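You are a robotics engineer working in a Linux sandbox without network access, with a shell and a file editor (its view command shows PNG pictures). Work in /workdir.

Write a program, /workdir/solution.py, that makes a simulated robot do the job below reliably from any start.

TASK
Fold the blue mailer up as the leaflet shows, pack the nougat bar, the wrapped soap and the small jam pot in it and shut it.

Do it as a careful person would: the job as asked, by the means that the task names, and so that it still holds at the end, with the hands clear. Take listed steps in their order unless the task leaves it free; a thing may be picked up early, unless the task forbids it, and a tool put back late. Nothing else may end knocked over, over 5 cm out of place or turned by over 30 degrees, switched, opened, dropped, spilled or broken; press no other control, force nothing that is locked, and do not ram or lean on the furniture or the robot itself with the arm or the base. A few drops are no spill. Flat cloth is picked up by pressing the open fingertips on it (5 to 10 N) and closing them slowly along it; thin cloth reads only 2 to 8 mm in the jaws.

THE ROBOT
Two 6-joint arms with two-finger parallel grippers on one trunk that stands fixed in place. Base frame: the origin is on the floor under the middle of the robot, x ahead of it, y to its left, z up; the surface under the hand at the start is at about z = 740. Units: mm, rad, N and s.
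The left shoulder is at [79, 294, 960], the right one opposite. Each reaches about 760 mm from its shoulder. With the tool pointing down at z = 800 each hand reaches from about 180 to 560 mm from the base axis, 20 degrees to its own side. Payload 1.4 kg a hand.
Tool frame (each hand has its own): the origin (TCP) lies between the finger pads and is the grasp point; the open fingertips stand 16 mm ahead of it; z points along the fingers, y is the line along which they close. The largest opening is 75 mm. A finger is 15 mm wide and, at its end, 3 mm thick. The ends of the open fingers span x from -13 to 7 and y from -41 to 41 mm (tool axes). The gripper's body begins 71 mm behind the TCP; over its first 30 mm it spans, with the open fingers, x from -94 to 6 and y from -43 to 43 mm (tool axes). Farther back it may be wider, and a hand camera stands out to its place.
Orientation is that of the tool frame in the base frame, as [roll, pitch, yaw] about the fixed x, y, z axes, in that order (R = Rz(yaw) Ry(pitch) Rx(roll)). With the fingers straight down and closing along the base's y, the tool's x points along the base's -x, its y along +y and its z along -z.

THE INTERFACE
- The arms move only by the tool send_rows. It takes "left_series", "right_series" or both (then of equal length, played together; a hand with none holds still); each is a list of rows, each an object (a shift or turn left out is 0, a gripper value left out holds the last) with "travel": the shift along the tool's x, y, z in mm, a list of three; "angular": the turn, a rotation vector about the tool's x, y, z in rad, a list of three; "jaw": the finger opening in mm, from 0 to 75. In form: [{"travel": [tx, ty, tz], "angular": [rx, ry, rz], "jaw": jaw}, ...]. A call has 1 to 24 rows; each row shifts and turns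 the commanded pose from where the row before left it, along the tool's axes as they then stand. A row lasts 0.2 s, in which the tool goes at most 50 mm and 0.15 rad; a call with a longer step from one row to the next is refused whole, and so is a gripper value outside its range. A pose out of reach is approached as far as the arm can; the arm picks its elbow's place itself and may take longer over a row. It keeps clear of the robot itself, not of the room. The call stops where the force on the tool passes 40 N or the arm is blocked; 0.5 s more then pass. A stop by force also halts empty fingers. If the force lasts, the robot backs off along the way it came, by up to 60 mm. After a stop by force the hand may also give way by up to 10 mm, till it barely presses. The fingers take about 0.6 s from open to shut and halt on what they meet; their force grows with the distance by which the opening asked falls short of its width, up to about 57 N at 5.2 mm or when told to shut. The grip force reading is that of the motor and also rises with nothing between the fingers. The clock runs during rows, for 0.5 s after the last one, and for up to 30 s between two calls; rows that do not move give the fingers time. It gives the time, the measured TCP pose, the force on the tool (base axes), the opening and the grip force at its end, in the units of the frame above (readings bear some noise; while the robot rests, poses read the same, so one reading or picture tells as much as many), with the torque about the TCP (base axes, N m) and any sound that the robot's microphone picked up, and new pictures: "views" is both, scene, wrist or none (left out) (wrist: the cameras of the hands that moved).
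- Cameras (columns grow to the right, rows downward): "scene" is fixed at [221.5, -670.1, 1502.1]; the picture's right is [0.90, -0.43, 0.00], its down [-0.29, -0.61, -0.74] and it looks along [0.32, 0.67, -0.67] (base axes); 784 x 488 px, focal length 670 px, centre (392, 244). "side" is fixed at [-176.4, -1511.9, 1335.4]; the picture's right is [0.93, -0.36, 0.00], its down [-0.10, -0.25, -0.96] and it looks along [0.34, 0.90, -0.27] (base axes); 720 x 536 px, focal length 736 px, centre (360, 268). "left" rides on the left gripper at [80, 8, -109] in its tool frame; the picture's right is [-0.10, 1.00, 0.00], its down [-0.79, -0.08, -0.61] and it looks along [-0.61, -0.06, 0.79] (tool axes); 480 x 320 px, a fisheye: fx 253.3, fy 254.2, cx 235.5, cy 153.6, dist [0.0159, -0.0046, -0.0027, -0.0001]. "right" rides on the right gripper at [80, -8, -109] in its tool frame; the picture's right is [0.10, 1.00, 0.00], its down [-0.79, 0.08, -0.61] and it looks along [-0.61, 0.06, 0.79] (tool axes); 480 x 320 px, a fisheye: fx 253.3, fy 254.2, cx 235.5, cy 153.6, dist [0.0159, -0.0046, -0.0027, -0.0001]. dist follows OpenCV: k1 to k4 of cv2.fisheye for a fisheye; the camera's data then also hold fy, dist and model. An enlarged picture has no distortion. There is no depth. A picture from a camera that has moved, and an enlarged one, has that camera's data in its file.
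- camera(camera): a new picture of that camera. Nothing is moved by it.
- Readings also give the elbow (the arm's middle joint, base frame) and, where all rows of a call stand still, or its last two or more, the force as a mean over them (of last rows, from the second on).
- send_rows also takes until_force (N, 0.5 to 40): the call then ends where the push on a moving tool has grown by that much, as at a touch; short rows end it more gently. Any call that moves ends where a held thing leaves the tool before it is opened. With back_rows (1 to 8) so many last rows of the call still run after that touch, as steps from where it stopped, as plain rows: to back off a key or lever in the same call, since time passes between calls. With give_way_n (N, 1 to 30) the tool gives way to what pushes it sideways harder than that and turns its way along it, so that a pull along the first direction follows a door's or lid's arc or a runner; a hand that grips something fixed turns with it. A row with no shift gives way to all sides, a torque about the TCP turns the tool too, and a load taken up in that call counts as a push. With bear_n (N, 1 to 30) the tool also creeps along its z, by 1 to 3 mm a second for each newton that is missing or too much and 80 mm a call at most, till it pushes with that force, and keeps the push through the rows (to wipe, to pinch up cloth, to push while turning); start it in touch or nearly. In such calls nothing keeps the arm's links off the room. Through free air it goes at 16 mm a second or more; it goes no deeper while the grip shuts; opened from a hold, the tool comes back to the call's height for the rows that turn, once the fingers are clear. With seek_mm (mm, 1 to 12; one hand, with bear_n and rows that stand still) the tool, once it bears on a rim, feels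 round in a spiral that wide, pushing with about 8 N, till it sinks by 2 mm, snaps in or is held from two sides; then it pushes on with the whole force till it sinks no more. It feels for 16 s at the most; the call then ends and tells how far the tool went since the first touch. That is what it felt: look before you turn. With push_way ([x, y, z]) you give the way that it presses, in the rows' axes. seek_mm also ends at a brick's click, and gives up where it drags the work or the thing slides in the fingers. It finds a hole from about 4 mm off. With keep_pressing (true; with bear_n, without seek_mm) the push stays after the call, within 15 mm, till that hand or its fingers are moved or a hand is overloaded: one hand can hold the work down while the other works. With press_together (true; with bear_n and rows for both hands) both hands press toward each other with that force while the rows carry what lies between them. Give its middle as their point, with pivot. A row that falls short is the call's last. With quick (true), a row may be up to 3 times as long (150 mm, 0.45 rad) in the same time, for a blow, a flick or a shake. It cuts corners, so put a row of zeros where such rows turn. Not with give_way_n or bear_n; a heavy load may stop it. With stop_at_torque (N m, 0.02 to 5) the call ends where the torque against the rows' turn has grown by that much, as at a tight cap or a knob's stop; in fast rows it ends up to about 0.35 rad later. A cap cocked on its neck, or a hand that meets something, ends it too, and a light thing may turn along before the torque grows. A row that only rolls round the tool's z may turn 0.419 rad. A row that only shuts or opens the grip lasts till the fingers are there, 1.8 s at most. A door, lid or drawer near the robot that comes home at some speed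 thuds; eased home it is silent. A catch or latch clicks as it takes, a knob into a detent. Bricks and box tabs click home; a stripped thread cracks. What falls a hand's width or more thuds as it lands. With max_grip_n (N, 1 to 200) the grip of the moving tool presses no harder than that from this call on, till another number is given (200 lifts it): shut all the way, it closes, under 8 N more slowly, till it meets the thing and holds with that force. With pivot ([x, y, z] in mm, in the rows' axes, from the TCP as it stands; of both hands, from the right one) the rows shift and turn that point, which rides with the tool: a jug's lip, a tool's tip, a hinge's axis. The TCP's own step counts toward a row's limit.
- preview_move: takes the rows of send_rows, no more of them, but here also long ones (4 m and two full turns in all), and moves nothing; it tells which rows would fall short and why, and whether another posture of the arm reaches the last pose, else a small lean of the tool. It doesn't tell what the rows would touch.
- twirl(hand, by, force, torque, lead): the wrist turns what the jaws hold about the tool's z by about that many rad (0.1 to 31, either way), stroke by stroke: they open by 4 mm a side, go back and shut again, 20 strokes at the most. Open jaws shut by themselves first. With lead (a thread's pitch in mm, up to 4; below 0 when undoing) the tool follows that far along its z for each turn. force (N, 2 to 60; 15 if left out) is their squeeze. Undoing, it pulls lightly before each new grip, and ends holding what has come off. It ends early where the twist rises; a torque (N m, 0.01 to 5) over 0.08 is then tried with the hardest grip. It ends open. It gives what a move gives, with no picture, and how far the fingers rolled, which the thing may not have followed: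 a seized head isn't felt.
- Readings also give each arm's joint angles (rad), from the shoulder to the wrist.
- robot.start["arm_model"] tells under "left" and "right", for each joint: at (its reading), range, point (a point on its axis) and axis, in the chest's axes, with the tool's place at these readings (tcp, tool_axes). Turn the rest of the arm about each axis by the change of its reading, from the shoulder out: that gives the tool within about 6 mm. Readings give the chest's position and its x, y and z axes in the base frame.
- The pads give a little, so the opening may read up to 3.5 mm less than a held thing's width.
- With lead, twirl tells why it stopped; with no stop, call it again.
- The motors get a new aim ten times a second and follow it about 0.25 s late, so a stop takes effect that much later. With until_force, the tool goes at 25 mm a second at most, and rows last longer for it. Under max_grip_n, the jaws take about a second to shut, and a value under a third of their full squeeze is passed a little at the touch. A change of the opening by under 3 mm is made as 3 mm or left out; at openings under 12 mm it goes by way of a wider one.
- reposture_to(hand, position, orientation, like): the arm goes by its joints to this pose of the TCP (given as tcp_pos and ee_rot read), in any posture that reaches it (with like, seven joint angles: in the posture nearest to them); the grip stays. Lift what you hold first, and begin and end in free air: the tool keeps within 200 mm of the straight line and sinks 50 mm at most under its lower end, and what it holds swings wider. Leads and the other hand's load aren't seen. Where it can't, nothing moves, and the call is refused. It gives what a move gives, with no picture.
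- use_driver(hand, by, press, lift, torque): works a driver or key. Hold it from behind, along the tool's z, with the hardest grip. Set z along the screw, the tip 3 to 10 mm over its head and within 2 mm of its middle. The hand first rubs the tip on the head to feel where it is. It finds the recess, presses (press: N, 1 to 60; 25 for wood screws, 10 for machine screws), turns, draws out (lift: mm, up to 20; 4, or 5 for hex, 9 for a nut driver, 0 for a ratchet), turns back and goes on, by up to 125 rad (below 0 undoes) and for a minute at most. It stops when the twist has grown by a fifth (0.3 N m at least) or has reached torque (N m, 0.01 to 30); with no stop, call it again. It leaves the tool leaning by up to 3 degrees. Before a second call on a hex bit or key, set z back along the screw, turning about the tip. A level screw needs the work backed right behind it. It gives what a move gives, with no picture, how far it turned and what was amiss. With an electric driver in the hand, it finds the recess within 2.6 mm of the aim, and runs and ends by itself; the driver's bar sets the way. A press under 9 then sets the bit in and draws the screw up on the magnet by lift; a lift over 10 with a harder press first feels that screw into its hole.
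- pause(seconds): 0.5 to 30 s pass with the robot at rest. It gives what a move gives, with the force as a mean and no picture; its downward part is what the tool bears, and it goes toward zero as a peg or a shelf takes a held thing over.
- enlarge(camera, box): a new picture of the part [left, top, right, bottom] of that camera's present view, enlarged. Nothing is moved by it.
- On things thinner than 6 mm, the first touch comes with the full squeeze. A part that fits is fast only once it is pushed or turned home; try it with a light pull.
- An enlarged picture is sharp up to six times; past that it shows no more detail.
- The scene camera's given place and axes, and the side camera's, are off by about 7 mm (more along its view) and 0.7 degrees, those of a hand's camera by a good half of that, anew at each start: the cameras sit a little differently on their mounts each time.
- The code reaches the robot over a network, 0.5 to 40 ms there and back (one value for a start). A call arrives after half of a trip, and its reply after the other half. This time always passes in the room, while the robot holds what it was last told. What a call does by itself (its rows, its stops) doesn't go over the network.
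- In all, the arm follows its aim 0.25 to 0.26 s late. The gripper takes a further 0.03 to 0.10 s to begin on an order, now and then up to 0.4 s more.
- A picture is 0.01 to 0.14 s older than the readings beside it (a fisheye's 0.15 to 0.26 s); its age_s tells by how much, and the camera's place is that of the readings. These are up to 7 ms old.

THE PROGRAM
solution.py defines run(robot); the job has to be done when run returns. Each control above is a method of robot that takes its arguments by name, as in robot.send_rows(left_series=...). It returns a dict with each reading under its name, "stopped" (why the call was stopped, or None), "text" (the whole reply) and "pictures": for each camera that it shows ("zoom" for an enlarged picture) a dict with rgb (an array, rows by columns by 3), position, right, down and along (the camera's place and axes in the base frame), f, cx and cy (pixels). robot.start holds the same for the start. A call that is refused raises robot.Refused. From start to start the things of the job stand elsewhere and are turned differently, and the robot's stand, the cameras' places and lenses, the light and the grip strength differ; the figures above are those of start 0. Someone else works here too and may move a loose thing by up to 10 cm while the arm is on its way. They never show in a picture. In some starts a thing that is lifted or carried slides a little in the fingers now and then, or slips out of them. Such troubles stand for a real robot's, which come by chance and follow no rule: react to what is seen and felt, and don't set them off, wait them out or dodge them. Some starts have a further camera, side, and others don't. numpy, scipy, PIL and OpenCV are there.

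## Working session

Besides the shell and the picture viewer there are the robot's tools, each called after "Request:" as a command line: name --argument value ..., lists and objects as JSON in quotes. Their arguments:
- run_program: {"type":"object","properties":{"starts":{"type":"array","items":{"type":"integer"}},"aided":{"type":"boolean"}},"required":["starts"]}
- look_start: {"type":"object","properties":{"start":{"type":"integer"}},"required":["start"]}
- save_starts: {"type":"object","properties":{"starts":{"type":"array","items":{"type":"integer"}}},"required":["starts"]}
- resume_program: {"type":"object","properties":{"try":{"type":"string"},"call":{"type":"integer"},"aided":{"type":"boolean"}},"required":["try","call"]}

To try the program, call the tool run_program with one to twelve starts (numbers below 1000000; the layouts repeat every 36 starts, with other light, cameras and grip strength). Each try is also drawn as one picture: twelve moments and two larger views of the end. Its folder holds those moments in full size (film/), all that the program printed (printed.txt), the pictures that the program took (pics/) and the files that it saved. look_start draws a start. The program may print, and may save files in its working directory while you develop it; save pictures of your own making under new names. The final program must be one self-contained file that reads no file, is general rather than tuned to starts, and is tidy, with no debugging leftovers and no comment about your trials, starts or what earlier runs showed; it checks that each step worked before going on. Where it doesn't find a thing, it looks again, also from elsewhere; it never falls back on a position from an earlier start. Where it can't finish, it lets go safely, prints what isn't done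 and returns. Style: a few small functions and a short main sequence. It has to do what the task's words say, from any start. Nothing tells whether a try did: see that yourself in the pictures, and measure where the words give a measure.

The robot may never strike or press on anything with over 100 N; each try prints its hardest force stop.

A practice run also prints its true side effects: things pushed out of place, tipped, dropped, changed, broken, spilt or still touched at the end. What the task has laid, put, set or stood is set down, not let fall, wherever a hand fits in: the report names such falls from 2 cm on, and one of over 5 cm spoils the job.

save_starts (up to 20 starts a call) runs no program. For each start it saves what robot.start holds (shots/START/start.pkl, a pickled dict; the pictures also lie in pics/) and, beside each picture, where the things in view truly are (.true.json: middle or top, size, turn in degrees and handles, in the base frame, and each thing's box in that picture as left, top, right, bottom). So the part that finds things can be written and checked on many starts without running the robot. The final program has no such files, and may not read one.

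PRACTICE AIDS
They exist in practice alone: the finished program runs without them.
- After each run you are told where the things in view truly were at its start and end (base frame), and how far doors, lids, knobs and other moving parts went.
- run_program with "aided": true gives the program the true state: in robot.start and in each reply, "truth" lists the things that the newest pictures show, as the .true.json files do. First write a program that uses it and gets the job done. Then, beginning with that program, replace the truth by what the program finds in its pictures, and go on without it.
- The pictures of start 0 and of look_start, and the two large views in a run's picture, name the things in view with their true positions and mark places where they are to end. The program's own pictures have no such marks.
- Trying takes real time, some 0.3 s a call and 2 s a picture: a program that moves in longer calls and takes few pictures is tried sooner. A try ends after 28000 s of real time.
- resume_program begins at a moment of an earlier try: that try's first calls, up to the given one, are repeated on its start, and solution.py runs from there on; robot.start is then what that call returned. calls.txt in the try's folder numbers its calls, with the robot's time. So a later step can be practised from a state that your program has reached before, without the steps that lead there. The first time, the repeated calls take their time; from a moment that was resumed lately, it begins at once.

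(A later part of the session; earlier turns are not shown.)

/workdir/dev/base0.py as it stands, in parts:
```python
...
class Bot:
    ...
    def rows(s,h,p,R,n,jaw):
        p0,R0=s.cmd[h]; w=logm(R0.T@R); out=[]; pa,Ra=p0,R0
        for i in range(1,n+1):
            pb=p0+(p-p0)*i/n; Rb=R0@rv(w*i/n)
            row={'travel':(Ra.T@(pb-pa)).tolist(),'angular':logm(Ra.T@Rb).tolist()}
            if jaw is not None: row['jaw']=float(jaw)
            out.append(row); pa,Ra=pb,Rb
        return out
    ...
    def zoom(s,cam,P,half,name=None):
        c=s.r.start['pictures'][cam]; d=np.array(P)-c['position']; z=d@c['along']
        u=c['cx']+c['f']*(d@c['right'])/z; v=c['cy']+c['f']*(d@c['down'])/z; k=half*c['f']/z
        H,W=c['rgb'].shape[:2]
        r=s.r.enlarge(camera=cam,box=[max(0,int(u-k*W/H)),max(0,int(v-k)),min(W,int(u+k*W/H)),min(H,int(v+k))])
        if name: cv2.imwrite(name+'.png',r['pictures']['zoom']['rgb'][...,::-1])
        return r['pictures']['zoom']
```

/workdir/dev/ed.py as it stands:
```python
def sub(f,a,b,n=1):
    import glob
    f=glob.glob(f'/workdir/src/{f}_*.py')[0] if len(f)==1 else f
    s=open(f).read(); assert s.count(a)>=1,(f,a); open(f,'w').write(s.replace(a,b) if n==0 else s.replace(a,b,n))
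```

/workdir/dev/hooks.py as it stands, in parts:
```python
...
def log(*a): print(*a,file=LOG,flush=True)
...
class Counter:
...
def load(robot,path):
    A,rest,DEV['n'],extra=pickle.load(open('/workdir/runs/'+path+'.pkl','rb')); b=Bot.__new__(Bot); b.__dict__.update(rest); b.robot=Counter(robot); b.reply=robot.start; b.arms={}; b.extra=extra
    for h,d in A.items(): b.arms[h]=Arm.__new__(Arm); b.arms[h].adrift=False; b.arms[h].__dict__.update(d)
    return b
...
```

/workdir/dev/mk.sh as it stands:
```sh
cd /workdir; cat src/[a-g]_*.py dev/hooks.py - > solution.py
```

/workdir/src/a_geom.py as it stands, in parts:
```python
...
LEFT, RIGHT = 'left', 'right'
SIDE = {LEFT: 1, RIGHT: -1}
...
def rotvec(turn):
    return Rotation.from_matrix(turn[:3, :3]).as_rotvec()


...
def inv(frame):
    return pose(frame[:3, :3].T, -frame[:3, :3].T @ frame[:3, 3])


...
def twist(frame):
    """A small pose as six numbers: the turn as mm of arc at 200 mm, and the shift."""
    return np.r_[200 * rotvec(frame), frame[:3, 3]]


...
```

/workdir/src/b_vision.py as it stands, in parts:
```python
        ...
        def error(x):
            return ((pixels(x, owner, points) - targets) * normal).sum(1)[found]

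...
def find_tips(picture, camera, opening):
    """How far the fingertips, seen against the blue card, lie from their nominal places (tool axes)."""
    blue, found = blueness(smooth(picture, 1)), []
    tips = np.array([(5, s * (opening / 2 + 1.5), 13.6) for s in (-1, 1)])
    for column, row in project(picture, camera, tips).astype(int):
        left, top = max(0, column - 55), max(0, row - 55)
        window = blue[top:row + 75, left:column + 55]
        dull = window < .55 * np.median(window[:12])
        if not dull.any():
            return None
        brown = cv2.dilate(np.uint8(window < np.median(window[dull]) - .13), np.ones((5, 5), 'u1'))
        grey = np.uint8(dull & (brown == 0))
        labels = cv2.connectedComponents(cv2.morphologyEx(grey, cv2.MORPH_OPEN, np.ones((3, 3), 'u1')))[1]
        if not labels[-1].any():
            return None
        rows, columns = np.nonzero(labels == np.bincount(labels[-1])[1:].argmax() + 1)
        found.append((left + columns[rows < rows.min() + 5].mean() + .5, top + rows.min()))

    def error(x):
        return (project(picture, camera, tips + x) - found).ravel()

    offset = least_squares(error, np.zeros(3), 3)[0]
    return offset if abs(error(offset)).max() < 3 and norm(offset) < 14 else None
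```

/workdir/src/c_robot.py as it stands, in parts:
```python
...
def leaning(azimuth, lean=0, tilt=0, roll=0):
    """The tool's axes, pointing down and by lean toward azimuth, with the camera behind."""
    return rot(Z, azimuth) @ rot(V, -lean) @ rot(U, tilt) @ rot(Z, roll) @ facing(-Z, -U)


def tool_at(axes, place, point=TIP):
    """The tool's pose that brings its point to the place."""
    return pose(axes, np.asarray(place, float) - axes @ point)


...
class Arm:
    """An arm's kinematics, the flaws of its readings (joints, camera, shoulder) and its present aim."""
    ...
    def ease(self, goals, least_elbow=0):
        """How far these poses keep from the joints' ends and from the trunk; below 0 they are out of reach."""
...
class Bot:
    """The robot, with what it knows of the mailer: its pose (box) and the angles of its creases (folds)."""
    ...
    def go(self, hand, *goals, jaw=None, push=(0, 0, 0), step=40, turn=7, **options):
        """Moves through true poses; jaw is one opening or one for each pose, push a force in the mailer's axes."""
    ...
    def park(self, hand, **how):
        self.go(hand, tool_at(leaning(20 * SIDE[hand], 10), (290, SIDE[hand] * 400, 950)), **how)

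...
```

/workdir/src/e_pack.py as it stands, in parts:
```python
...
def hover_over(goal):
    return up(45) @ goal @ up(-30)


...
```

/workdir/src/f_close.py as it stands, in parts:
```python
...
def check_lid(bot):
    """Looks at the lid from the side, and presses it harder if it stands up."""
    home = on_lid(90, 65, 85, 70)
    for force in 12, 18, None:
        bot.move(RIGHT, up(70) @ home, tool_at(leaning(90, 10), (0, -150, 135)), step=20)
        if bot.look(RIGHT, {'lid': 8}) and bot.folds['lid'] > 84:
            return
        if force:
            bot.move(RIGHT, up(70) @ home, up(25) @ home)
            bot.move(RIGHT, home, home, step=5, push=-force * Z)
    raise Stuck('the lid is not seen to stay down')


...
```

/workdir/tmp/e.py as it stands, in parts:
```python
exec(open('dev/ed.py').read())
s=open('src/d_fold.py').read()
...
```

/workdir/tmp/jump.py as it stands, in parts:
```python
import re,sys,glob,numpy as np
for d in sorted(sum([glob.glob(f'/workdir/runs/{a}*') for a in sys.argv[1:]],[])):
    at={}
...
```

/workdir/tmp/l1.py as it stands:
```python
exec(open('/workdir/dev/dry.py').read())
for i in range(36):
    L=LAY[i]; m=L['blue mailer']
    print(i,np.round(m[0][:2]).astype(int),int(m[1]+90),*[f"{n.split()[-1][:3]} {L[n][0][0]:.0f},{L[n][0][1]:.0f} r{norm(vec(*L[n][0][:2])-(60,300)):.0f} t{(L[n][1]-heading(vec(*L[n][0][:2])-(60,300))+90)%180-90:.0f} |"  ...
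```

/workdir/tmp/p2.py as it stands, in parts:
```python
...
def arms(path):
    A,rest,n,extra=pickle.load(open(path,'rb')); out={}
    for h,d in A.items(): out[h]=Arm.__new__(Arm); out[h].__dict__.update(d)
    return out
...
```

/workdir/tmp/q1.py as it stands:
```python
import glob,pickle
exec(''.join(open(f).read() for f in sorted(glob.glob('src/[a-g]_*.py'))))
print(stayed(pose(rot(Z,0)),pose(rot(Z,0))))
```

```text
truly, at the start (base frame, mm): blue mailer middle [434.0, -195.0, 741.0], turned -101.0 degrees; nougat bar middle [609.0, 118.0, 748.0], turned 167.0 degrees; blue mailer inside top [438.0, -196.0, 743.0], turned -101.0 degrees; wrapped soap middle [506.0, 79.0, 750.0], turned -102.0 degrees; small jam pot middle [393.0, 58.0, 755.0], turned 103.0 degrees; blue mailer front wall middle [349.0, -179.0, 741.0], turned to -0.0 degrees (shut 90.0, open 0.0); blue mailer right front ear middle [328.0, -292.0, 741.0], turned to -0.0 degrees (shut 90.0, open 0.0); blue mailer left front ear middle [371.0, -66.0, 741.0], turned to -0.0 degrees (shut 90.0, open 0.0); blue mailer right outer wall middle [411.0, -317.0, 741.0], turned to -0.0 degrees (shut 90.0, open 0.0); blue mailer right wall top middle [405.0, -350.0, 741.0], turned to 0.0 degrees (shut 90.0, open 0.0); blue mailer left outer wall middle [457.0, -73.0, 741.0], turned to -0.0 degrees (shut 90.0, open 0.0); blue mailer back wall middle [520.0, -211.0, 741.0], turned to -0.0 degrees (shut 90.0, open 0.0); blue mailer right inner wall middle [398.0, -383.0, 741.0], turned to 0.0 degrees (shut 90.0, open 0.0); blue mailer left wall top middle [463.0, -40.0, 741.0], turned to 0.0 degrees (shut 90.0, open 0.0); blue mailer right back ear middle [497.0, -324.0, 741.0], turned to 0.0 degrees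 (shut 90.0, open 0.0); blue mailer left back ear middle [539.0, -98.0, 741.0], turned to 0.0 degrees (shut 90.0, open 0.0)
truly, at the end (base frame, mm): blue mailer middle [394.0, -86.0, 741.0], turned -89.0 degrees; blue mailer right wall top middle [396.0, -176.0, 803.0], turned to 81.5 degrees (shut 90.0, open 0.0); blue mailer right outer wall middle [396.0, -180.0, 772.0], turned to 89.6 degrees (shut 90.0, open 0.0); blue mailer right lid wing middle [395.0, -167.0, 781.0], turned to 92.6 degrees (shut 90.0, open 0.0); blue mailer right inner wall middle [396.0, -172.0, 774.0], turned to 97.8 degrees (shut 90.0, open 0.0); blue mailer tuck flap middle [340.0, -87.0, 777.0], turned to 91.7 degrees (shut 90.0, open 0.0); blue mailer lid middle [395.0, -86.0, 803.0], turned to 87.9 degrees (shut 90.0, open 0.0); blue mailer front wall middle [337.0, -87.0, 772.0], turned to 89.2 degrees (shut 90.0, open 0.0); blue mailer back wall middle [450.0, -85.0, 772.0], turned to 91.3 degrees (shut 90.0, open 0.0); blue mailer left wall top middle [392.0, 4.0, 803.0], turned to 79.8 degrees (shut 90.0, open 0.0); blue mailer left lid wing middle [392.0, -9.0, 781.0], turned to 103.2 degrees (shut 90.0, open 0.0); blue mailer left outer wall middle [392.0, 7.0, 772.0], turned to 89.6 degrees (shut 90.0, open 0.0)
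truly, parts that move: blue mailer front wall turns from 90 (shut) to 0 (open) degrees: -0 at the start, -0 to 138.5 on the way, 89.2 at the end; blue mailer right front ear turns from 90 (shut) to 0 (open) degrees: -0 at the start, -2.8 to 172 on the way, 89.5 at the end; blue mailer left front ear turns from 90 (shut) to 0 (open) degrees: -0 at the start, -2.8 to 165.6 on the way, 89.5 at the end; blue mailer right outer wall turns from 90 (shut) to 0 (open) degrees: -0 at the start, -1.4 to 90.4 on the way, 89.6 at the end; blue mailer right wall top turns from 90 (shut) to 0 (open) degrees: 0 at the start, 0 to 99.2 on the way, 81.5 at the end; blue mailer left outer wall turns from 90 (shut) to 0 (open) degrees: -0 at the start, -3.5 to 90.5 on the way, 89.6 at the end; blue mailer back wall turns from 90 (shut) to 0 (open) degrees: -0 at the start, -1.9 to 92.3 on the way, 91.3 at the end; blue mailer right inner wall turns from 90 (shut) to 0 (open) degrees: 0 at the start, 0 to 108.5 on the way, 97.8 at the end
The mailer is folded, packed and shut.

start 158: the program ran to its end; ended at 490 s after 320 calls; force stops 0; side effects: none; picture: runs/081_start158/film.png
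truly, at the start (base frame, mm): blue mailer middle [340.0, -13.0, 741.0], turned -85.0 degrees; nougat bar middle [656.0, 179.0, 748.0], turned 156.0 degrees; blue mailer inside top [344.0, -12.0, 743.0], turned -85.0 degrees; wrapped soap middle [426.0, 208.0, 750.0], turned -96.0 degrees; small jam pot middle [552.0, 200.0, 755.0], turned -74.0 degrees; blue mailer front wall middle [253.0, -20.0, 741.0], turned to 0.0 degrees (shut 90.0, open 0.0); blue mailer right front ear middle [264.0, -134.0, 741.0], turned to -0.0 degrees (shut 90.0, open 0.0); blue mailer left front ear middle [245.0, 95.0, 741.0], turned to -0.0 degrees (shut 90.0, open 0.0); blue mailer right outer wall middle [350.0, -136.0, 741.0], turned to -0.0 degrees (shut 90.0, open 0.0); blue mailer left inner wall middle [324.0, 178.0, 741.0], turned to 0.0 degrees (shut 90.0, open 0.0); blue mailer left outer wall middle [330.0, 111.0, 741.0], turned to -0.0 degrees (shut 90.0, open 0.0); blue mailer back wall middle [427.0, -6.0, 741.0], turned to -0.0 degrees (shut 90.0, open 0.0); blue mailer right wall top middle [352.0, -170.0, 741.0], turned to 0.0 degrees (shut 90.0, open 0.0); blue mailer left wall top middle [327.0, 145.0, 741.0], turned to 0.0 degrees (shut 90.0, open 0.0); blue mailer right back ear middle [434.0, -120.0, 741.0], turned to 0.0 degrees (shut 90.0, open 0.0); blue mailer right inner wall middle [355.0, -203.0, 741.0], turned to 0.0 degrees (shut 90.0, open 0.0)
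truly, at the end (base frame, mm): blue mailer right wall top middle [395.0, -175.0, 803.0], turned to 81.2 degrees (shut 90.0, open 0.0); blue mailer right outer wall middle [395.0, -178.0, 772.0], turned to 89.6 degrees (shut 90.0, open 0.0); blue mailer right inner wall middle [395.0, -171.0, 774.0], turned to 98.1 degrees (shut 90.0, open 0.0); blue mailer right lid wing middle [395.0, -165.0, 779.0], turned to 94.0 degrees (shut 90.0, open 0.0); blue mailer lid middle [396.0, -85.0, 802.0], turned to 89.5 degrees (shut 90.0, open 0.0); blue mailer tuck flap middle [341.0, -84.0, 774.0], turned to 90.2 degrees (shut 90.0, open 0.0); blue mailer front wall middle [339.0, -84.0, 772.0], turned to 89.1 degrees (shut 90.0, open 0.0); blue mailer back wall middle [451.0, -85.0, 772.0], turned to 91.3 degrees (shut 90.0, open 0.0); blue mailer left wall top middle [396.0, 5.0, 803.0], turned to 80.2 degrees (shut 90.0, open 0.0); blue mailer left lid wing middle [396.0, -8.0, 780.0], turned to 102.9 degrees (shut 90.0, open 0.0); blue mailer left outer wall middle [396.0, 9.0, 772.0], turned to 89.6 degrees (shut 90.0, open 0.0)
truly, parts that move: blue mailer front wall turns from 90 (shut) to 0 (open) degrees: 0 at the start, 0 to 138.1 on the way, 89.1 at the end; blue mailer right front ear turns from 90 (shut) to 0 (open) degrees: -0 at the start, -2.6 to 172 on the way, 89.5 at the end; blue mailer left front ear turns from 90 (shut) to 0 (open) degrees: -0 at the start, -2.6 to 165.6 on the way, 89.5 at the end; blue mailer right outer wall turns from 90 (shut) to 0 (open) degrees: -0 at the start, -1.4 to 90.4 on the way, 89.6 at the end; blue mailer left inner wall turns from 90 (shut) to 0 (open) degrees: 0 at the start, -0.5 to 124.5 on the way, 99 at the end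; blue mailer left outer wall turns from 90 (shut) to 0 (open) degrees: -0 at the start, -4.7 to 90.5 on the way, 89.6 at the end; blue mailer back wall turns from 90 (shut) to 0 (open) degrees: -0 at the start, -0.1 to 91.3 on the way, 91.3 at the end; blue mailer right wall top turns from 90 (shut) to 0 (open) degrees: 0 at the start, 0 to 99.3 on the way, 81.2 at the end
The mailer is folded, packed and shut.

start 179: the program ran to its end; ended at 517 s after 327 calls; force stops 0; side effects: none; picture: runs/081_start179/film.png
truly, at the start (base frame, mm): blue mailer middle [425.0, -181.0, 741.0], turned -101.0 degrees; nougat bar middle [761.0, 147.0, 748.0], turned -63.0 degrees; blue mailer inside top [429.0, -182.0, 743.0], turned -101.0 degrees; wrapped soap middle [453.0, 91.0, 750.0], turned -162.0 degrees; small jam pot middle [591.0, 83.0, 755.0], turned -2.0 degrees; blue mailer front wall middle [340.0, -164.0, 741.0], turned to -0.0 degrees (shut 90.0, open 0.0); blue mailer right front ear middle [319.0, -277.0, 741.0], turned to -0.0 degrees (shut 90.0, open 0.0); blue mailer right outer wall middle [401.0, -303.0, 741.0], turned to -0.0 degrees (shut 90.0, open 0.0); blue mailer right wall top middle [394.0, -336.0, 741.0], turned to 0.0 degrees (shut 90.0, open 0.0); blue mailer left front ear middle [364.0, -51.0, 741.0], turned to -0.0 degrees (shut 90.0, open 0.0); blue mailer right inner wall middle [388.0, -368.0, 741.0], turned to 0.0 degrees (shut 90.0, open 0.0); blue mailer back wall middle [511.0, -198.0, 741.0], turned to -0.0 degrees (shut 90.0, open 0.0); blue mailer right back ear middle [487.0, -310.0, 741.0], turned to 0.0 degrees (shut 90.0, open 0.0); blue mailer left outer wall middle [450.0, -59.0, 741.0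], turned to -0.0 degrees (shut 90.0, open 0.0); blue mailer left wall top middle [456.0, -26.0, 741.0], turned to 0.0 degrees (shut 90.0, open 0.0); blue mailer left back ear middle [532.0, -85.0, 741.0], turned to 0.0 degrees (shut 90.0, open 0.0)
truly, at the end (base frame, mm): blue mailer middle [397.0, -85.0, 741.0], turned -90.0 degrees; blue mailer right wall top middle [397.0, -175.0, 803.0], turned to 81.5 degrees (shut 90.0, open 0.0); blue mailer right outer wall middle [397.0, -178.0, 772.0], turned to 89.6 degrees (shut 90.0, open 0.0); blue mailer right inner wall middle [397.0, -171.0, 774.0], turned to 97.8 degrees (shut 90.0, open 0.0); blue mailer right lid wing middle [397.0, -166.0, 780.0], turned to 92.4 degrees (shut 90.0, open 0.0); blue mailer lid middle [397.0, -85.0, 802.0], turned to 89.2 degrees (shut 90.0, open 0.0); blue mailer tuck flap middle [343.0, -85.0, 775.0], turned to 90.5 degrees (shut 90.0, open 0.0); blue mailer front wall middle [340.0, -85.0, 772.0], turned to 89.1 degrees (shut 90.0, open 0.0); blue mailer back wall middle [453.0, -85.0, 772.0], turned to 91.3 degrees (shut 90.0, open 0.0); blue mailer left wall top middle [396.0, 5.0, 803.0], turned to 80.1 degrees (shut 90.0, open 0.0); blue mailer left lid wing middle [396.0, -8.0, 780.0], turned to 102.6 degrees (shut 90.0, open 0.0); blue mailer left outer wall middle [396.0, 9.0, 772.0], turned to 89.6 degrees (shut 90.0, open 0.0)
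truly, parts that move: blue mailer front wall turns from 90 (shut) to 0 (open) degrees: -0 at the start, -0 to 137.9 on the way, 89.1 at the end; blue mailer right front ear turns from 90 (shut) to 0 (open) degrees: -0 at the start, -2.5 to 172 on the way, 89.5 at the end; blue mailer right outer wall turns from 90 (shut) to 0 (open) degrees: -0 at the start, -1.2 to 90.4 on the way, 89.6 at the end; blue mailer right wall top turns from 90 (shut) to 0 (open) degrees: 0 at the start, 0 to 99 on the way, 81.5 at the end; blue mailer left front ear turns from 90 (shut) to 0 (open) degrees: -0 at the start, -2.5 to 164.5 on the way, 89.5 at the end; blue mailer right inner wall turns from 90 (shut) to 0 (open) degrees: 0 at the start, 0 to 107.6 on the way, 97.8 at the end; blue mailer back wall turns from 90 (shut) to 0 (open) degrees: -0 at the start, -1.8 to 91.3 on the way, 91.3 at the end; blue mailer right back ear turns from 90 (shut) to 0 (open) degrees: 0 at the start, -1.3 to 172 on the way, 89.5 at the end
The mailer is folded, packed and shut.
```

```bash
cd /workdir; grep -E "cal |calibrate|measure_tips" runs/081_start149/log.txt | awk '/cal /{printf "%s:%s ",$2,$3;next}{printf "%s%s ",$2,substr($4,1,3)}'; echo; sed -n '/SAVED pack_goods/,$p' runs/081_start153/log.txt | grep -E "soap [01]|SAVED|drag|TEXT|FAIL|pack_goods" | cut -c1-190 | tail -14; for d in runs/081_*; do echo $d $(grep -E "check_lid n" $d/log.txt | cut -c1-110) $(grep END $d/log.txt); done
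```

```text
2:0.2 lcal 3:1.1 4:1.6 5:1.7 6:1.7 7:1.9 8:1.8 9:1.8 rmea rmea rmea rcal 10:1.8 11:1.8 12:2.2 13:2.6 14:2.9 15:2.6 16:2.8 lmea lmea lmea lcal rcal 2:0.2 lcal 3:1.2 4:1.7 5:1.9 6:1.8 7:2.1 8:2.0 9:1.8 rmea rmea rmea rcal 10:1.7 11:1.7 12:1.7 13:1.7 14:1.8 15:2.2 16:2.0 lmea lmea lmea lcal rcal 2:0.2 lcal 3:1.0 4:1.5 5:1.5 6:1.8 7:2.0 8:1.8 9:1.6 rmea rmea rmea rcal 10:1.6 11:1.6 12:1.7 13:1.7 14:1.9 15:2.1 16:1.9 lmea lmea lmea lcal rcal 
SAVED packjam  at call 243
256 l 392 pack_goods to -251,296,75 e -1,-1,-0 F 4,2,-2 w 74.8 g0 | bar[407,189,8]y-56t0 soap[219,210,10]y26t0 pot[362,-214,18]y-96t0
SAVED packnoug at call 258
271 l 418 pack_goods to -381,200,80 e 2,2,2 F -2,-2,-1 w 75.0 g0 | bar[398,-184,11]y-38t0 soap[219,210,10]y26t0 pot[361,-215,18]y-95t0
  GOOD soap 0.74 (array([215., 209.]), 26) | bar[398,-184,11]y-38t0 soap[219,210,10]y26t0 pot[361,-215,18]y-95t0
SAVED dragsoap at call 273
   TEXT 274 left hand out of reach, approached as far as the arm can: row 3 (row 3: the arm would meet the robot's body; short by 5.0 mm and 0.0 rad)
   TEXT 275 left hand out of reach, approached as far as the arm can: row 1 (row 1: the arm would meet the robot's body; short by 26.0 mm and 0.0 rad)
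   TEXT 276 left hand out of reach, approached as far as the arm can: row 1 (row 1: the arm would meet the robot's body; short by 26.0 mm and 0.0 rad)
276 l 422 drag to -375,197,6 e -1,3,51 F 1,1,1 w 75.0 g0 | bar[398,-184,11]y-38t0 soap[219,210,10]y26t0 pot[361,-215,18]y-95t0
   TEXT 277 left hand out of reach, approached as far as the arm can: row 1 (row 1: the arm would meet the robot's body; short by 24.0 mm and 0.0 rad)
   TEXT 278 stopped in row 2 (left hand): the force on the tool passed its limit at 65 N (the readings are from after the stop); the commanded pose is now the mea
278 l 424 drag to -376,197,18 e 0,0,0 F 1,-0,3 w 48.1 g0 | bar[398,-184,11]y-38t0 soap[219,210,10]y26t0 pot[361,-215,18]y-95t0
FAIL Blocked('the left hand met something')
runs/081_start148 LOOK 19 r check_lid n=139/282 d [-1. -0. -1. 2. -3. -1.] box 393,-85,0.2 l=86.6(?) | 396,-87,0] y-1 t0 END bar[398,-88,11]y179t0 soap[401,-42,13]y0t0 pot[392,-135,18]y152t0
runs/081_start149 END bar[642,175,8]y-28t0 soap[467,172,10]y91t0 pot[606,101,15]y90t0
runs/081_start150 LOOK 20 r check_lid n=125/256 d [ 0. 0. 6. 1. 2. -1.] box 393,-85,1.9 l=84.7(?) | 385,-87,0] y0 t0 END bar[388,-87,11]y-1t0 soap[388,-39,13]y179t0 pot[380,-134,18]y-28t0
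runs/081_start151 LOOK 19 r check_lid n=139/262 d [-1. 1. 5. 1. 3. -0.] box 407,-86,3.1 l=87.6(?) | 400,-76,0] y3 t0 END bar[403,-76,11]y2t0 soap[402,-31,13]y2t0 pot[398,-123,18]y-142t0
runs/081_start152 LOOK 18 r check_lid n=133/265 d [-1. 0. 3. -1. -1. -0.] box 388,-86,2.3 l=88.5(?) | 401,-84,0] y1 t0 END bar[405,-84,11]y-178t0 soap[406,-41,13]y179t0 pot[403,-125,18]y-132t0
runs/081_start153 END bar[398,-184,11]y-38t0 soap[219,210,10]y26t0 pot[361,-215,18]y-95t0
runs/081_start154 LOOK 21 r check_lid n=158/267 d [-1. -0. 3. 7. -3. -1.] box 413,-84,1.0 l=86.7(?) | 400,-82,0] y0 t0 END bar[403,-82,11]y-180t0 soap[402,-37,13]y178t0 pot[396,-130,18]y14t0
runs/081_start155 LOOK 19 r check_lid n=143/263 d [-0. 0. 6. 4. 1. -1.] box 399,-86,4.0 l=87.5(?) | 411,-87,0] y2 t0 END bar[412,-88,11]y2t0 soap[414,-43,13]y-178t0 pot[406,-131,18]y-146t0
runs/081_start156 LOOK 20 r check_lid n=151/267 d [-1. 0. 4. 3. -1. -0.] box 388,-85,3.1 l=87.8(?) | 393,-84,0] y1 t0 END bar[393,-85,11]y-179t0 soap[397,-39,13]y179t0 pot[391,-132,18]y128t0
runs/081_start157 LOOK 20 r check_lid n=136/258 d [-0. 0. 4. 4. 1. -1.] box 395,-85,2.4 l=86.7(?) | 394,-86,0] y1 t0 END bar[397,-87,11]y-178t0 soap[395,-41,13]y0t0 pot[389,-134,18]y138t0
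runs/081_start158 LOOK 19 r check_lid n=148/284 d [ 0. -0. 2. 2. -1. -0.] box 394,-85,0.6 l=87.0(?) | 395,-85,0] y-1 t0 END bar[398,-84,11]y179t0 soap[400,-37,13]y-2t0 pot[390,-132,18]y-64t0
runs/081_start179 LOOK 18 r check_lid n=133/262 d [-1. 0. 7. -1. 1. -1.] box 387,-84,2.1 l=87.1(?) | 397,-85,0] y0 t0 END bar[399,-85,11]y-1t0 soap[400,-37,13]y178t0 pot[391,-133,18]y19t0
```

```bash
cd /workdir; ls runs/081_start149/pics | grep -i zoom | head -20; python3 - <<'E'
import glob,cv2,numpy as np
fs=sorted(glob.glob('/workdir/runs/081_start149/pics/*zoom*.png'))[:6]
ims=[cv2.imread(f) for f in fs]; print([i.shape for i in ims])
ims=[cv2.resize(i,(570,240)) for i in ims]
cv2.imwrite('/workdir/tmp/a.png',np.vstack([np.hstack(ims[:3]),np.hstack(ims[3:])]))
E
```

```text
034_zoom.json
034_zoom.png
038_zoom.json
038_zoom.png
041_zoom.json
041_zoom.png
071_zoom.json
071_zoom.png
075_zoom.json
075_zoom.png
078_zoom.json
078_zoom.png
119_zoom.json
119_zoom.png
122_zoom.json
122_zoom.png
126_zoom.json
126_zoom.png
155_zoom.json
155_zoom.png
[(480, 480, 3), (480, 480, 3), (480, 480, 3), (480, 480, 3), (480, 480, 3), (480, 480, 3)]
```

View /workdir/tmp/a.png

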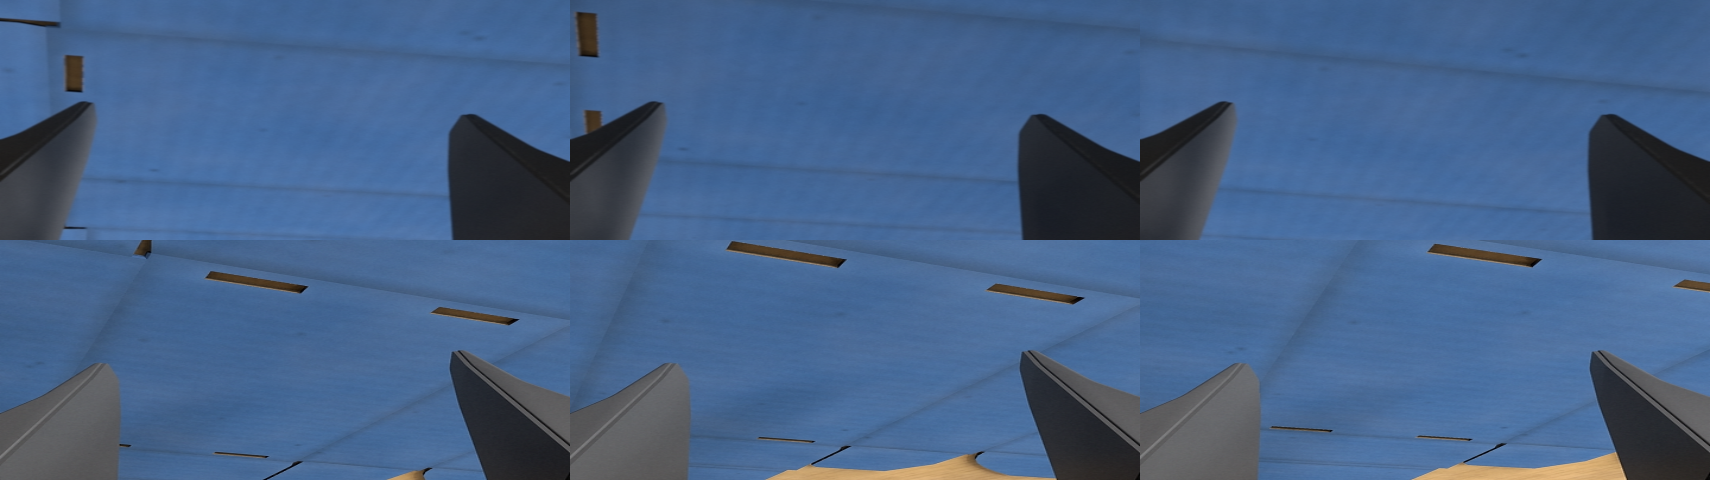

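```bash
cd /workdir; cat runs/081_start149/pics/071_zoom.json | tr -d ' \n' | cut -c1-600; echo; ls runs/081_start149/pics | sed -n '60,90p' | tr '\n' ' '; ls tmp/*.py | tr '\n' ' '; grep -l find_tips tmp/*.py dev/*.py
```

```text
{"position":[350.2,-25.4,891.6],"right":[0.8269,0.5587,0.065],"down":[0.2987,-0.5342,0.7909],"along":[0.4765,-0.6345,-0.6085],"f":598.0,"cx":227.3,"cy":300.0,"age_s":0.2}

089_right.png 094_right.json 094_right.png 098_right.json 098_right.png 101_right.json 101_right.png 105_right.json 105_right.png 108_right.json 108_right.png 112_right.json 112_right.png 116_right.json 116_right.png 119_zoom.json 119_zoom.png 122_zoom.json 122_zoom.png 126_zoom.json 126_zoom.png 131_left.json 131_left.png 134_left.json 134_left.png 138_left.json 138_left.png 141_left.json 141_left.png 145_left.json 145_left.png tmp/air.py tmp/body.py tmp/body2.py tmp/c1.py tmp/d1.py tmp/d2.py tmp/d3.py tmp/d4.py tmp/d5.py tmp/d6.py tmp/d7.py tmp/e.py tmp/f1.py tmp/fing.py tmp/g1.py tmp/geo.py tmp/jump.py tmp/k.py tmp/l1.py tmp/lay.py tmp/lay2.py tmp/mont.py tmp/p2.py tmp/p3.py tmp/pry.py tmp/pt.py tmp/q1.py tmp/r.py tmp/r1.py tmp/rect.py tmp/room.py tmp/run.py tmp/s1.py tmp/s2.py tmp/tops.py tmp/v1.py tmp/w1.py tmp/w2.py tmp/w3.py tmp/z1.py tmp/z2.py tmp/d6.py
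tmp/z2.py
```

```bash
cd /workdir; cat tmp/z2.py; grep -n -m3 -A2 enlarge runs/081_start149/calls.txt | cut -c1-250; cat runs/081_start149/pics/*_left.json | head -40 | tr -d ' \n' | cut -c1-420
```

```text
exec(open('/workdir/dev/dry.py').read())
import json,os
for d in sorted(glob.glob(f'runs/{sys.argv[1]}*')):
    st={h:json.load(open(d+f'/pics/000_{h}.json')) for h in SIDE}
    for f in sorted(glob.glob(d+'/pics/*zoom.png')):
        n=int(f.split('/')[-1][:3])
        if n>90: continue
        p=json.load(open(f[:-3]+'json')); p['rgb']=cv2.imread(f)[...,::-1]
        h=RIGHT if n<45 else LEFT
        mount=Arm(pickle.load(open('shots/0/start.pkl','rb')),h).mount
        b=blueness(smooth(p,1))
        print(d[5:],n,h,find_tips(p,mount,74.9),'bg',np.median(b).round(2),'finger',np.percentile(b[-60:,:30],[10,90]).round(2).tolist(),np.percentile(b[-60:,-30:],[10,90]).round(2).tolist(),'min',b.min().round(2))
29:29 31.6 s enlarge
30-30 32.4 s send_rows
31-31 33.4 s pause
32:32 33.5 s enlarge
33-33 34.2 s send_rows
34-34 35.3 s pause
35:35 35.3 s enlarge
36-36 37.5 s send_rows
37-37 40.7 s send_rows
{"position":[248.3,530.8,1056.9],"right":[0.0963,0.9953,0.0102],"down":[0.7884,-0.0825,0.6096],"along":[0.6077,-0.0506,-0.7927],"f":253.3,"cx":235.5,"cy":153.6,"fy":254.2,"dist":[0.0159,-0.0046,-0.0027,-0.0001],"model":"fisheye","age_s":0.192}{"position":[248.3,530.9,1056.9],"right":[0.0962,0.9953,0.0106],"down":[0.7884,-0.0827,0.6096],"along":[0.6077,-0.0503,-0.7927],"f":253.3,"cx":235.5,"cy":153.6,"fy":254.2,"dist"
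```

```bash
cd /workdir; cat > tmp/z3.py <<'E'
import glob,pickle,json,sys
src=''.join(open(f).read() for f in sorted(glob.glob('src/[a-g]_*.py')))
src=src.replace("return offset if abs(error(offset)).max() < 3 and norm(offset) < 14 else None","return offset,error(offset),found")
exec(src); np.set_printoptions(precision=1,suppress=True,linewidth=200)
st=pickle.load(open('shots/0/start.pkl','rb')); M={h:Arm(st,h).mount for h in SIDE}
R={h:[] for h in SIDE}
for d in sorted(sum((glob.glob(f'runs/{a}*') for a in sys.argv[1:]),[])):
    fs=sorted(glob.glob(d+'/pics/*zoom.png'))[:6]
    for k,h in enumerate((RIGHT,LEFT)):
        rs=[]
        for f in fs[3*k:3*k+3]:
            p=json.load(open(f[:-3]+'json')); p['rgb']=cv2.imread(f)[...,::-1]
            r=find_tips(p,M[h],74.9)
            if r is not None: rs.append(np.r_[r[0],r[1][1]])
        m=np.median(rs,0) if rs else None
        R[h].append(m)
        if len(rs)<3 or np.ptp(rs,axis=0).max()>2.5 or abs(m[3])>2 or norm(m[:3])>10: print(d[5:],h,len(rs),*rs)
for h in SIDE: a=np.array([m for m in R[h] if m is not None]); print(h,a.mean(0),a.std(0),abs(a).max(0))
E
python3 tmp/z3.py 076 078 080 081
```

```text
076_start101 right 3 [  3.8  -0.9 -10.2   0.7] [  3.9  -1.  -10.4   0.6] [  3.8  -0.9 -10.3   0.6]
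076_start107 right 3 [-6.1 -4.3  5.9  1.4] [-7.2 -3.7  6.9 -0.4] [-7.2 -3.7  7.1  0. ]
076_start83 left 3 [ 0.  -1.8 -1.9 29.8] [-0.1 -1.6 -1.5 29.3] [-0.1 -1.7 -1.5 29.3]
078_start112 right 3 [-4.   7.7  7.2  0.3] [-4.3  7.5  7.4  0.9] [-3.8  7.5  7.   0.3]
078_start113 right 3 [-2.2 -1.9  0.2  2.3] [-2.4 -1.9  0.4  1.8] [-2.2 -1.9  0.3  2.3]
078_start115 left 3 [ 4.   2.1  4.  27.6] [ 3.9  2.1  3.9 28.1] [ 4.   2.1  3.9 28.1]
078_start123 right 3 [-1.7  5.8  8.1 -0.9] [-1.8  5.9  8.  -0.4] [-1.8  5.8  8.2 -0.9]
080_start112 right 3 [-4.   7.6  7.2  0.3] [-4.2  7.6  7.4  0.9] [-3.8  7.5  7.   0.3]
080_start143 right 3 [ 8.8  0.5 -8.  -0.9] [ 8.7  0.5 -8.1 -1.4] [ 8.7  0.5 -8.  -1.4]
left [0.7 0.1 1.1 1.4] [3.4 2.5 3.7 5.7] [ 7.7  6.1  8.4 29.3]
right [0.6 1.1 1.4 0.4] [3.5 2.8 4.1 0.7] [ 8.7  7.6 10.3  2.3]
```

Request:
save_starts --starts '[149]'

```text
shots/149: start.pkl, pics/000_scene.true.json, pics/000_right.true.json, pics/000_left.true.json, pics/000_side.true.json
```

```bash
cd /workdir; cat > tmp/z4.py <<'E'
exec(open('tmp/z3.py').read().split("R={h")[0])
st=pickle.load(open('shots/149/start.pkl','rb')); M2={h:Arm(st,h).mount for h in SIDE}
for h in SIDE: print(h,M2[h][:3,3],twist(inv(M[h])@M2[h]))
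for k,f in enumerate(sorted(glob.glob('runs/081_start149/pics/*zoom.png'))[:6]):
    p=json.load(open(f[:-3]+'json')); p['rgb']=cv2.imread(f)[...,::-1]; h=(RIGHT,LEFT)[k//3]
    print(h,find_tips(p,M2[h],74.9),find_tips(p,M[h],74.9)[:2])
E
python3 tmp/z4.py; grep measure_tips runs/081_start149/log.txt | head -6 | cut -c1-90
```

```text
left [  77.6    6.9 -105.7] [ 0.  -0.2 -0.2 -0.3 -0.8  4.1]
right [  79.    -8.5 -110. ] [-0.1  0.2 -0.2 -1.5  0.6  0.1]
right (array([2.5, 0.8, 1.6]), array([ 0.1, -0.9, -0.1,  0.9]), [(np.float64(71.54166666666666), np.int64(205)), (np.float64(395.44117647058823), np.int64(231))]) (array([3.2, 2.1, 1.9]), array([ 0.1, -0.7, -0.1,  0.7]))
right (array([2.4, 0.8, 1.7]), array([ 0.1, -0.8, -0.1,  0.9]), [(np.float64(71.68181818181819), np.int64(205)), (np.float64(395.25), np.int64(231))]) (array([3.2, 2.1, 2. ]), array([ 0.1, -0.7, -0.1,  0.7]))
right (array([2.3, 0.9, 1.9]), array([ 0.1, -0.8, -0.1,  0.9]), [(np.float64(72.1734693877551), np.int64(205)), (np.float64(395.29245283018867), np.int64(231))]) (array([3.1, 2.2, 2.2]), array([ 0.1, -0.7, -0.1,  0.7]))
left (array([-7.2,  0.9, 11.7]), array([ 0. ,  0.3, -0. , -0.3]), [(np.float64(84.76315789473684), np.int64(246)), (np.float64(388.9583333333333), np.int64(221))]) (array([-5.4,  1.6,  8. ]), array([ 0. ,  0.4, -0. , -0.4]))
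left (array([-7.2,  0.9, 11.8]), array([ 0. ,  0.3, -0. , -0.3]), [(np.float64(84.89285714285714), np.int64(246)), (np.float64(388.9583333333333), np.int64(221))]) (array([-5.4,  1.6,  8. ]), array([ 0. ,  0.4, -0. , -0.4]))
left (array([-7.3,  0.9, 11.9]), array([ 0. ,  0.3, -0. , -0.3]), [(np.float64(84.89285714285714), np.int64(246)), (np.float64(388.7549019607843), np.int64(221))]) (array([-5.5,  1.6,  8.1]), array([ 0. ,  0.4, -0. , -0.4]))
27 r 30 measure_tips to -32,-35,50 e -1,-0,-0 F -2,-0,-1 w 75.0 g0 |  [448,-145,0] y14 t0
30 r 32 measure_tips to -12,-23,42 e 1,1,1 F -6,-1,1 w 75.0 g0 |  [448,-145,0] y14 t0
33 r 34 measure_tips to -43,-13,46 e 0,-0,-0 F 6,1,-3 w 75.0 g0 |  [448,-145,0] y14 t0
58 l 66 measure_tips to -18,73,50 e 0,-1,2 F 4,-7,-0 w 75.0 g0 |  [448,-145,0] y14 t0
61 l 68 measure_tips to -5,61,42 e -1,1,0 F 4,-8,0 w 75.0 g0 |  [448,-145,0] y14 t0
64 l 70 measure_tips to -33,54,46 e -0,-1,-0 F 3,-7,0 w 75.0 g0 |  [448,-145,0] y14 t0
```

```bash
cd /workdir; python3 - <<'E'
exec(open('dev/ed.py').read())
sub('b',"abs(error(offset)).max() < 3 and norm(offset) < 14","abs(error(offset)).max() < 4.5 and norm(offset) < 22")
sub('f',"bot.folds['lid'] > 84","bot.folds['lid'] > 82")
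E
cat tmp/d4.py; cat dev/dry.py | head -50; python3 tmp/l1.py 2>/dev/null | head -5
```

```text
exec(open('/workdir/dev/dry.py').read())
import time
N={'nougat bar':'nougat bar','soap':'wrapped soap','jam pot':'small jam pot'}
Bot.photograph=lambda s,h:None
_drag,_pack=drag,pack
def drag(b,g,s,e):
    _drag(b,g,s,e); P=TRUE[g.name]; a=b.arms[LEFT]; TRUE[g.name]=e@inv(s)@P; TRUE[g.name]=pose(rot(Z,heading(TRUE[g.name][:,0])),(*TRUE[g.name][:2,3],TABLE))
    q=apply(inv(P)@s,TIP); OUT.append('DRAG '+g.name[:4]+f' lean{np.degrees(np.arccos(-s[2,2])):.0f} at{q[0]:.0f},{q[1]:.0f} m{(heading((inv(P)@s)[:,1])+45)%90-45:.0f} cam{(s@a.mount)[2,3]-740:.0f}')
def pack(b,g,t,l): OUT.append(g.name[:4]+f' {np.degrees(np.arccos(-t[2,2])):.0f}'); return _pack(b,g,t,l)
def find_good(sight,g,m): return (.7 if len(m)==9 else .5),TRUE[g.name]
for i in map(int,sys.argv[1:] or range(36)):
    t=time.time(); b=fresh(i); b.box=on_table(395,-185,-40); b.folds={'front':89,'back':89,**{f'{h} {n}':90 for h in SIDE for n in('front ear','back ear','outer','top','inner')}}
    b.move(LEFT,astride(1,150)); b.move(LEFT,astride(1,24)); WORST.clear(); NEAR.clear(); release_side(b,LEFT,(-20,120,130))
    TRUE={g.name:pose(rot(Z,LAY[i][N[g.name]][1]),(*LAY[i][N[g.name]][0][:2],TABLE)) for g in GOODS}; OUT=[]
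    try: pack_goods(b)
    except Stuck as e: OUT=OUT[:5]+[str(e)]
    if len(OUT)!=3 or bad(.03) or near(3) or 'not' in OUT[-1]: print(i,OUT,[(k[0],k[1],float(v[0]),v[1]) for k,v in bad(.03)],[(k[1],*v) for k,v in near(3)],round(time.time()-t))
import pickle,sys,glob
for f in sorted(glob.glob('/workdir/src/[a-g]_*.py')): exec(open(f).read())
np.set_printoptions(precision=1,suppress=True,linewidth=200)
class Fake:
    def pause(s,**k): pass
    def __init__(s,i): s.start=pickle.load(open(f'/workdir/shots/{i}/start.pkl','rb'))
GRID=np.array([(u,v,0.) for u in np.arange(-117,283,7) for v in np.arange(-221,222,7)]); _o=[];_p=[]
for i,(n,(*_,o)) in enumerate(PANELS.items()): m=inside(o,GRID); _p+=list(GRID[m])+[(*c,0) for c in o]; _o+=[i]*(m.sum()+len(o))
_o=np.array(_o);_p=np.array(_p); OWN=[list(PANELS)[i] for i in _o]
def cloud(f): return on_panels(f,_o,_p)
def boxd(P,lo,hi): return norm(np.maximum(0,np.maximum(vec(*lo)-P,P-vec(*hi))),axis=1)
def hand_dist(P):
    cyl=np.hypot(np.maximum(0,np.hypot(P[:,0]+44,P[:,1])-32),np.maximum(0,np.maximum(-250-P[:,2],P[:,2]+85)))
    return np.min([boxd(P,(-100,-45,-85),(10,45,-52)),cyl,boxd(P,(0,-20,-128),(100,20,-98))],0)
NEAR={}
def near(lim=12): return [(k,v) for k,v in NEAR.items() if v[0]<lim]
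WORST={}; ROWS=[0]
def send(self,hand,ticks,options,again=2):
    arm=self.arms[hand]; q=getattr(arm,'fq',arm.rest); f=sys._getframe(2); f=f.f_back if f.f_code.co_name=='move' else f; key=(f.f_code.co_name,f.f_lineno,hand[0])
    for T,w in ticks:
        q,e=arm.inverse(T,q); m=abs(q[:,None]-arm.limits).min(1); room=min(apply(T,(0,0,-240))[0]-125,(T@arm.mount)[0,3]-170)
        WORST[key]=min(WORST.get(key,(9,)),(round(m.min()-e/50,2),f'q{m.argmin()+1}'),(round(room/150,2),'body'))
        G=arm.true_tool(q); P=apply(inv(G)@self.box,cloud(self.folds)); d=hand_dist(P)
        k=d.argmin(); NEAR[key]=min(NEAR.get(key,(999,)),(round(d[k]),OWN[k]))
    arm.fq=q; arm.sent=T; self.reply={**self.reply,hand+'_joint angles':np.insert(q,2,0)}; ROWS[0]+=len(ticks)*.2+.7; self.clicks+=1
class Any(float):
    __lt__=__gt__=lambda a,b:True
Bot.send=send; Bot.opening=lambda s,h:Any(68); Bot.measured=lambda s,h:s.arms[h].goal
Bot.photograph=lambda s,h:None; find_blank=lambda *a:None
def look(s,h,loose={},**k):
    for n in loose: s.folds.setdefault(n,0)
    return True
Bot.look=look
LAY=pickle.load(open('/workdir/tmp/lay2.pkl','rb'))
def fresh(i):
    b=Bot(Fake(i)); m=LAY[i]['blue mailer']; b.box=on_table(*m[0][:2],m[1]+90); WORST.clear(); NEAR.clear(); ROWS[0]=0; b.park(LEFT); b.park(RIGHT); return b
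def bad(lim=.12): return [(k,v) for k,v in WORST.items() if v[0]<lim]
0 [ 346 -114] -19 bar 480,195 r433 t-4 | soa 369,214 r321 t-70 | pot 298,192 r261 t-28 |
1 [ 357 -116] 0 bar 606,113 r577 t-58 | soa 484,109 r465 t1 | pot 332,160 r306 t-70 |
2 [ 333 -110] 1 bar 518,203 r468 t-59 | soa 417,172 r379 t2 | pot 238,189 r210 t73 |
3 [ 326 -225] 9 bar 386,136 r365 t-55 | soa 327,90 r340 t-47 | pot 241,167 r225 t-66 |
4 [ 441 -288] -25 bar 515,36 r526 t16 | soa 416,-19 r478 t59 | pot 340,20 r396 t-31 |
```

```bash
cd /workdir; sh dev/mk.sh <<'E'
def run(robot):
    bot=Bot(Counter(robot)); arm=bot.arms[LEFT]; out=[]
    bot.park(RIGHT)
    bot.go(LEFT,tool_at(leaning(-20,0),(300,230,900)))
    shown=0
    for x,y in ((170,120),(170,220),(200,60),(200,140),(200,220),(200,300),(230,60),(230,140),(230,220),(230,300),(260,100),(260,220)):
      for az in (-90,-60,-30,0,30):
        for lean in (-15,0,10,20,32):
            g=tool_at(leaning(az,lean),(x,y,748)); rows=[]; last=arm.sent
            for t in (hover_over(g),g):
                s=inv(last)@t; last=t; rows.append({'travel':s[:3,3].tolist(),'angular':rotvec(s).tolist()})
            try: r=robot.preview_move(left_series=rows)
            except robot.Refused as e: r={'text':'REF '+str(e)}
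            out.append((x,y,az,lean,r['text'],arm.ease([hover_over(g),g])))
            if shown<1: log({k:str(v)[:100] for k,v in r.items()}); shown+=1
    pickle.dump(out,open('pv.pkl','wb'))
E
```

```text
(no output)
```

Request:
run_program --starts '[153]' --aided true

```text
start 153: the program ran to its end; ended at 8 s after 302 calls; force stops 0; side effects: none; picture: runs/083_start153/film.png
truly, at the start (base frame, mm): blue mailer middle [318.0, -105.0, 741.0], turned -128.0 degrees; nougat bar middle [407.0, 189.0, 748.0], turned -56.0 degrees; blue mailer inside top [321.0, -107.0, 743.0], turned -128.0 degrees; wrapped soap middle [219.0, 210.0, 750.0], turned 26.0 degrees; small jam pot middle [326.0, 184.0, 755.0], turned -81.0 degrees; blue mailer front wall middle [249.0, -52.0, 741.0], turned to 0.0 degrees (shut 90.0, open 0.0); blue mailer left front ear middle [320.0, 39.0, 741.0], turned to -0.0 degrees (shut 90.0, open 0.0); blue mailer left outer wall middle [393.0, -6.0, 741.0], turned to -0.0 degrees (shut 90.0, open 0.0); blue mailer right front ear middle [180.0, -144.0, 741.0], turned to -0.0 degrees (shut 90.0, open 0.0); blue mailer right outer wall middle [242.0, -203.0, 741.0], turned to -0.0 degrees (shut 90.0, open 0.0); blue mailer back wall middle [387.0, -158.0, 741.0], turned to -0.0 degrees (shut 90.0, open 0.0); blue mailer left wall top middle [414.0, 21.0, 741.0], turned to 0.0 degrees (shut 90.0, open 0.0); blue mailer left inner wall middle [434.0, 47.0, 741.0], turned to 0.0 degrees (shut 90.0, open 0.0); blue mailer left back ear middle [455.0, -66.0, 741.0], turned to 0.0 degrees (shut 90.0, open 0.0); blue mailer right wall top middle [221.0, -230.0, 741.0], turned to 0.0 degrees (shut 90.0,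 open 0.0); blue mailer right back ear middle [315.0, -248.0, 741.0], turned to 0.0 degrees (shut 90.0, open 0.0)
truly, at the end (base frame, mm): blue mailer middle [318.0, -105.0, 741.0], turned -128.0 degrees; nougat bar middle [407.0, 189.0, 748.0], turned -56.0 degrees; blue mailer inside top [321.0, -107.0, 743.0], turned -128.0 degrees; wrapped soap middle [219.0, 210.0, 750.0], turned 26.0 degrees; small jam pot middle [326.0, 184.0, 755.0], turned -81.0 degrees; blue mailer left front ear middle [320.0, 39.0, 741.0], turned to -0.0 degrees (shut 90.0, open 0.0); blue mailer right lid wing middle [391.0, -293.0, 741.0], turned to 0.0 degrees (shut 90.0, open 0.0); blue mailer right back ear middle [315.0, -248.0, 741.0], turned to 0.0 degrees (shut 90.0, open 0.0); blue mailer right inner wall middle [201.0, -256.0, 741.0], turned to 0.0 degrees (shut 90.0, open 0.0); blue mailer right wall top middle [221.0, -230.0, 741.0], turned to 0.0 degrees (shut 90.0, open 0.0); blue mailer left inner wall middle [434.0, 47.0, 741.0], turned to 0.0 degrees (shut 90.0, open 0.0); blue mailer left wall top middle [414.0, 21.0, 741.0], turned to 0.0 degrees (shut 90.0, open 0.0); blue mailer right outer wall middle [242.0, -203.0, 741.0], turned to -0.0 degrees (shut 90.0, open 0.0); blue mailer left outer wall middle [393.0, -6.0, 741.0], turned to -0.0 degrees (shut 90.0, open 0.0); blue mailer front wall middle [249.0, -52.0, 741.0], turned to 0.0 degrees (shut 90.0, open 0.0); blue mailer lid middle [454.0, -210.0, 741.0], turned to -0.0 degrees (shut 90.0, open 0.0)
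truly, parts that move: blue mailer front wall turns from 90 (shut) to 0 (open) degrees: 0 at the start, 0 to 0 on the way, 0 at the end; blue mailer left front ear turns from 90 (shut) to 0 (open) degrees: -0 at the start, -0 to -0 on the way, -0 at the end; blue mailer left outer wall turns from 90 (shut) to 0 (open) degrees: -0 at the start, -0 to -0 on the way, -0 at the end; blue mailer right front ear turns from 90 (shut) to 0 (open) degrees: -0 at the start, -0 to -0 on the way, -0 at the end; blue mailer right outer wall turns from 90 (shut) to 0 (open) degrees: -0 at the start, -0 to -0 on the way, -0 at the end; blue mailer back wall turns from 90 (shut) to 0 (open) degrees: -0 at the start, -0 to -0 on the way, -0 at the end; blue mailer left wall top turns from 90 (shut) to 0 (open) degrees: 0 at the start, 0 to 0 on the way, 0 at the end; blue mailer left inner wall turns from 90 (shut) to 0 (open) degrees: 0 at the start, 0 to 0 on the way, 0 at the end
```

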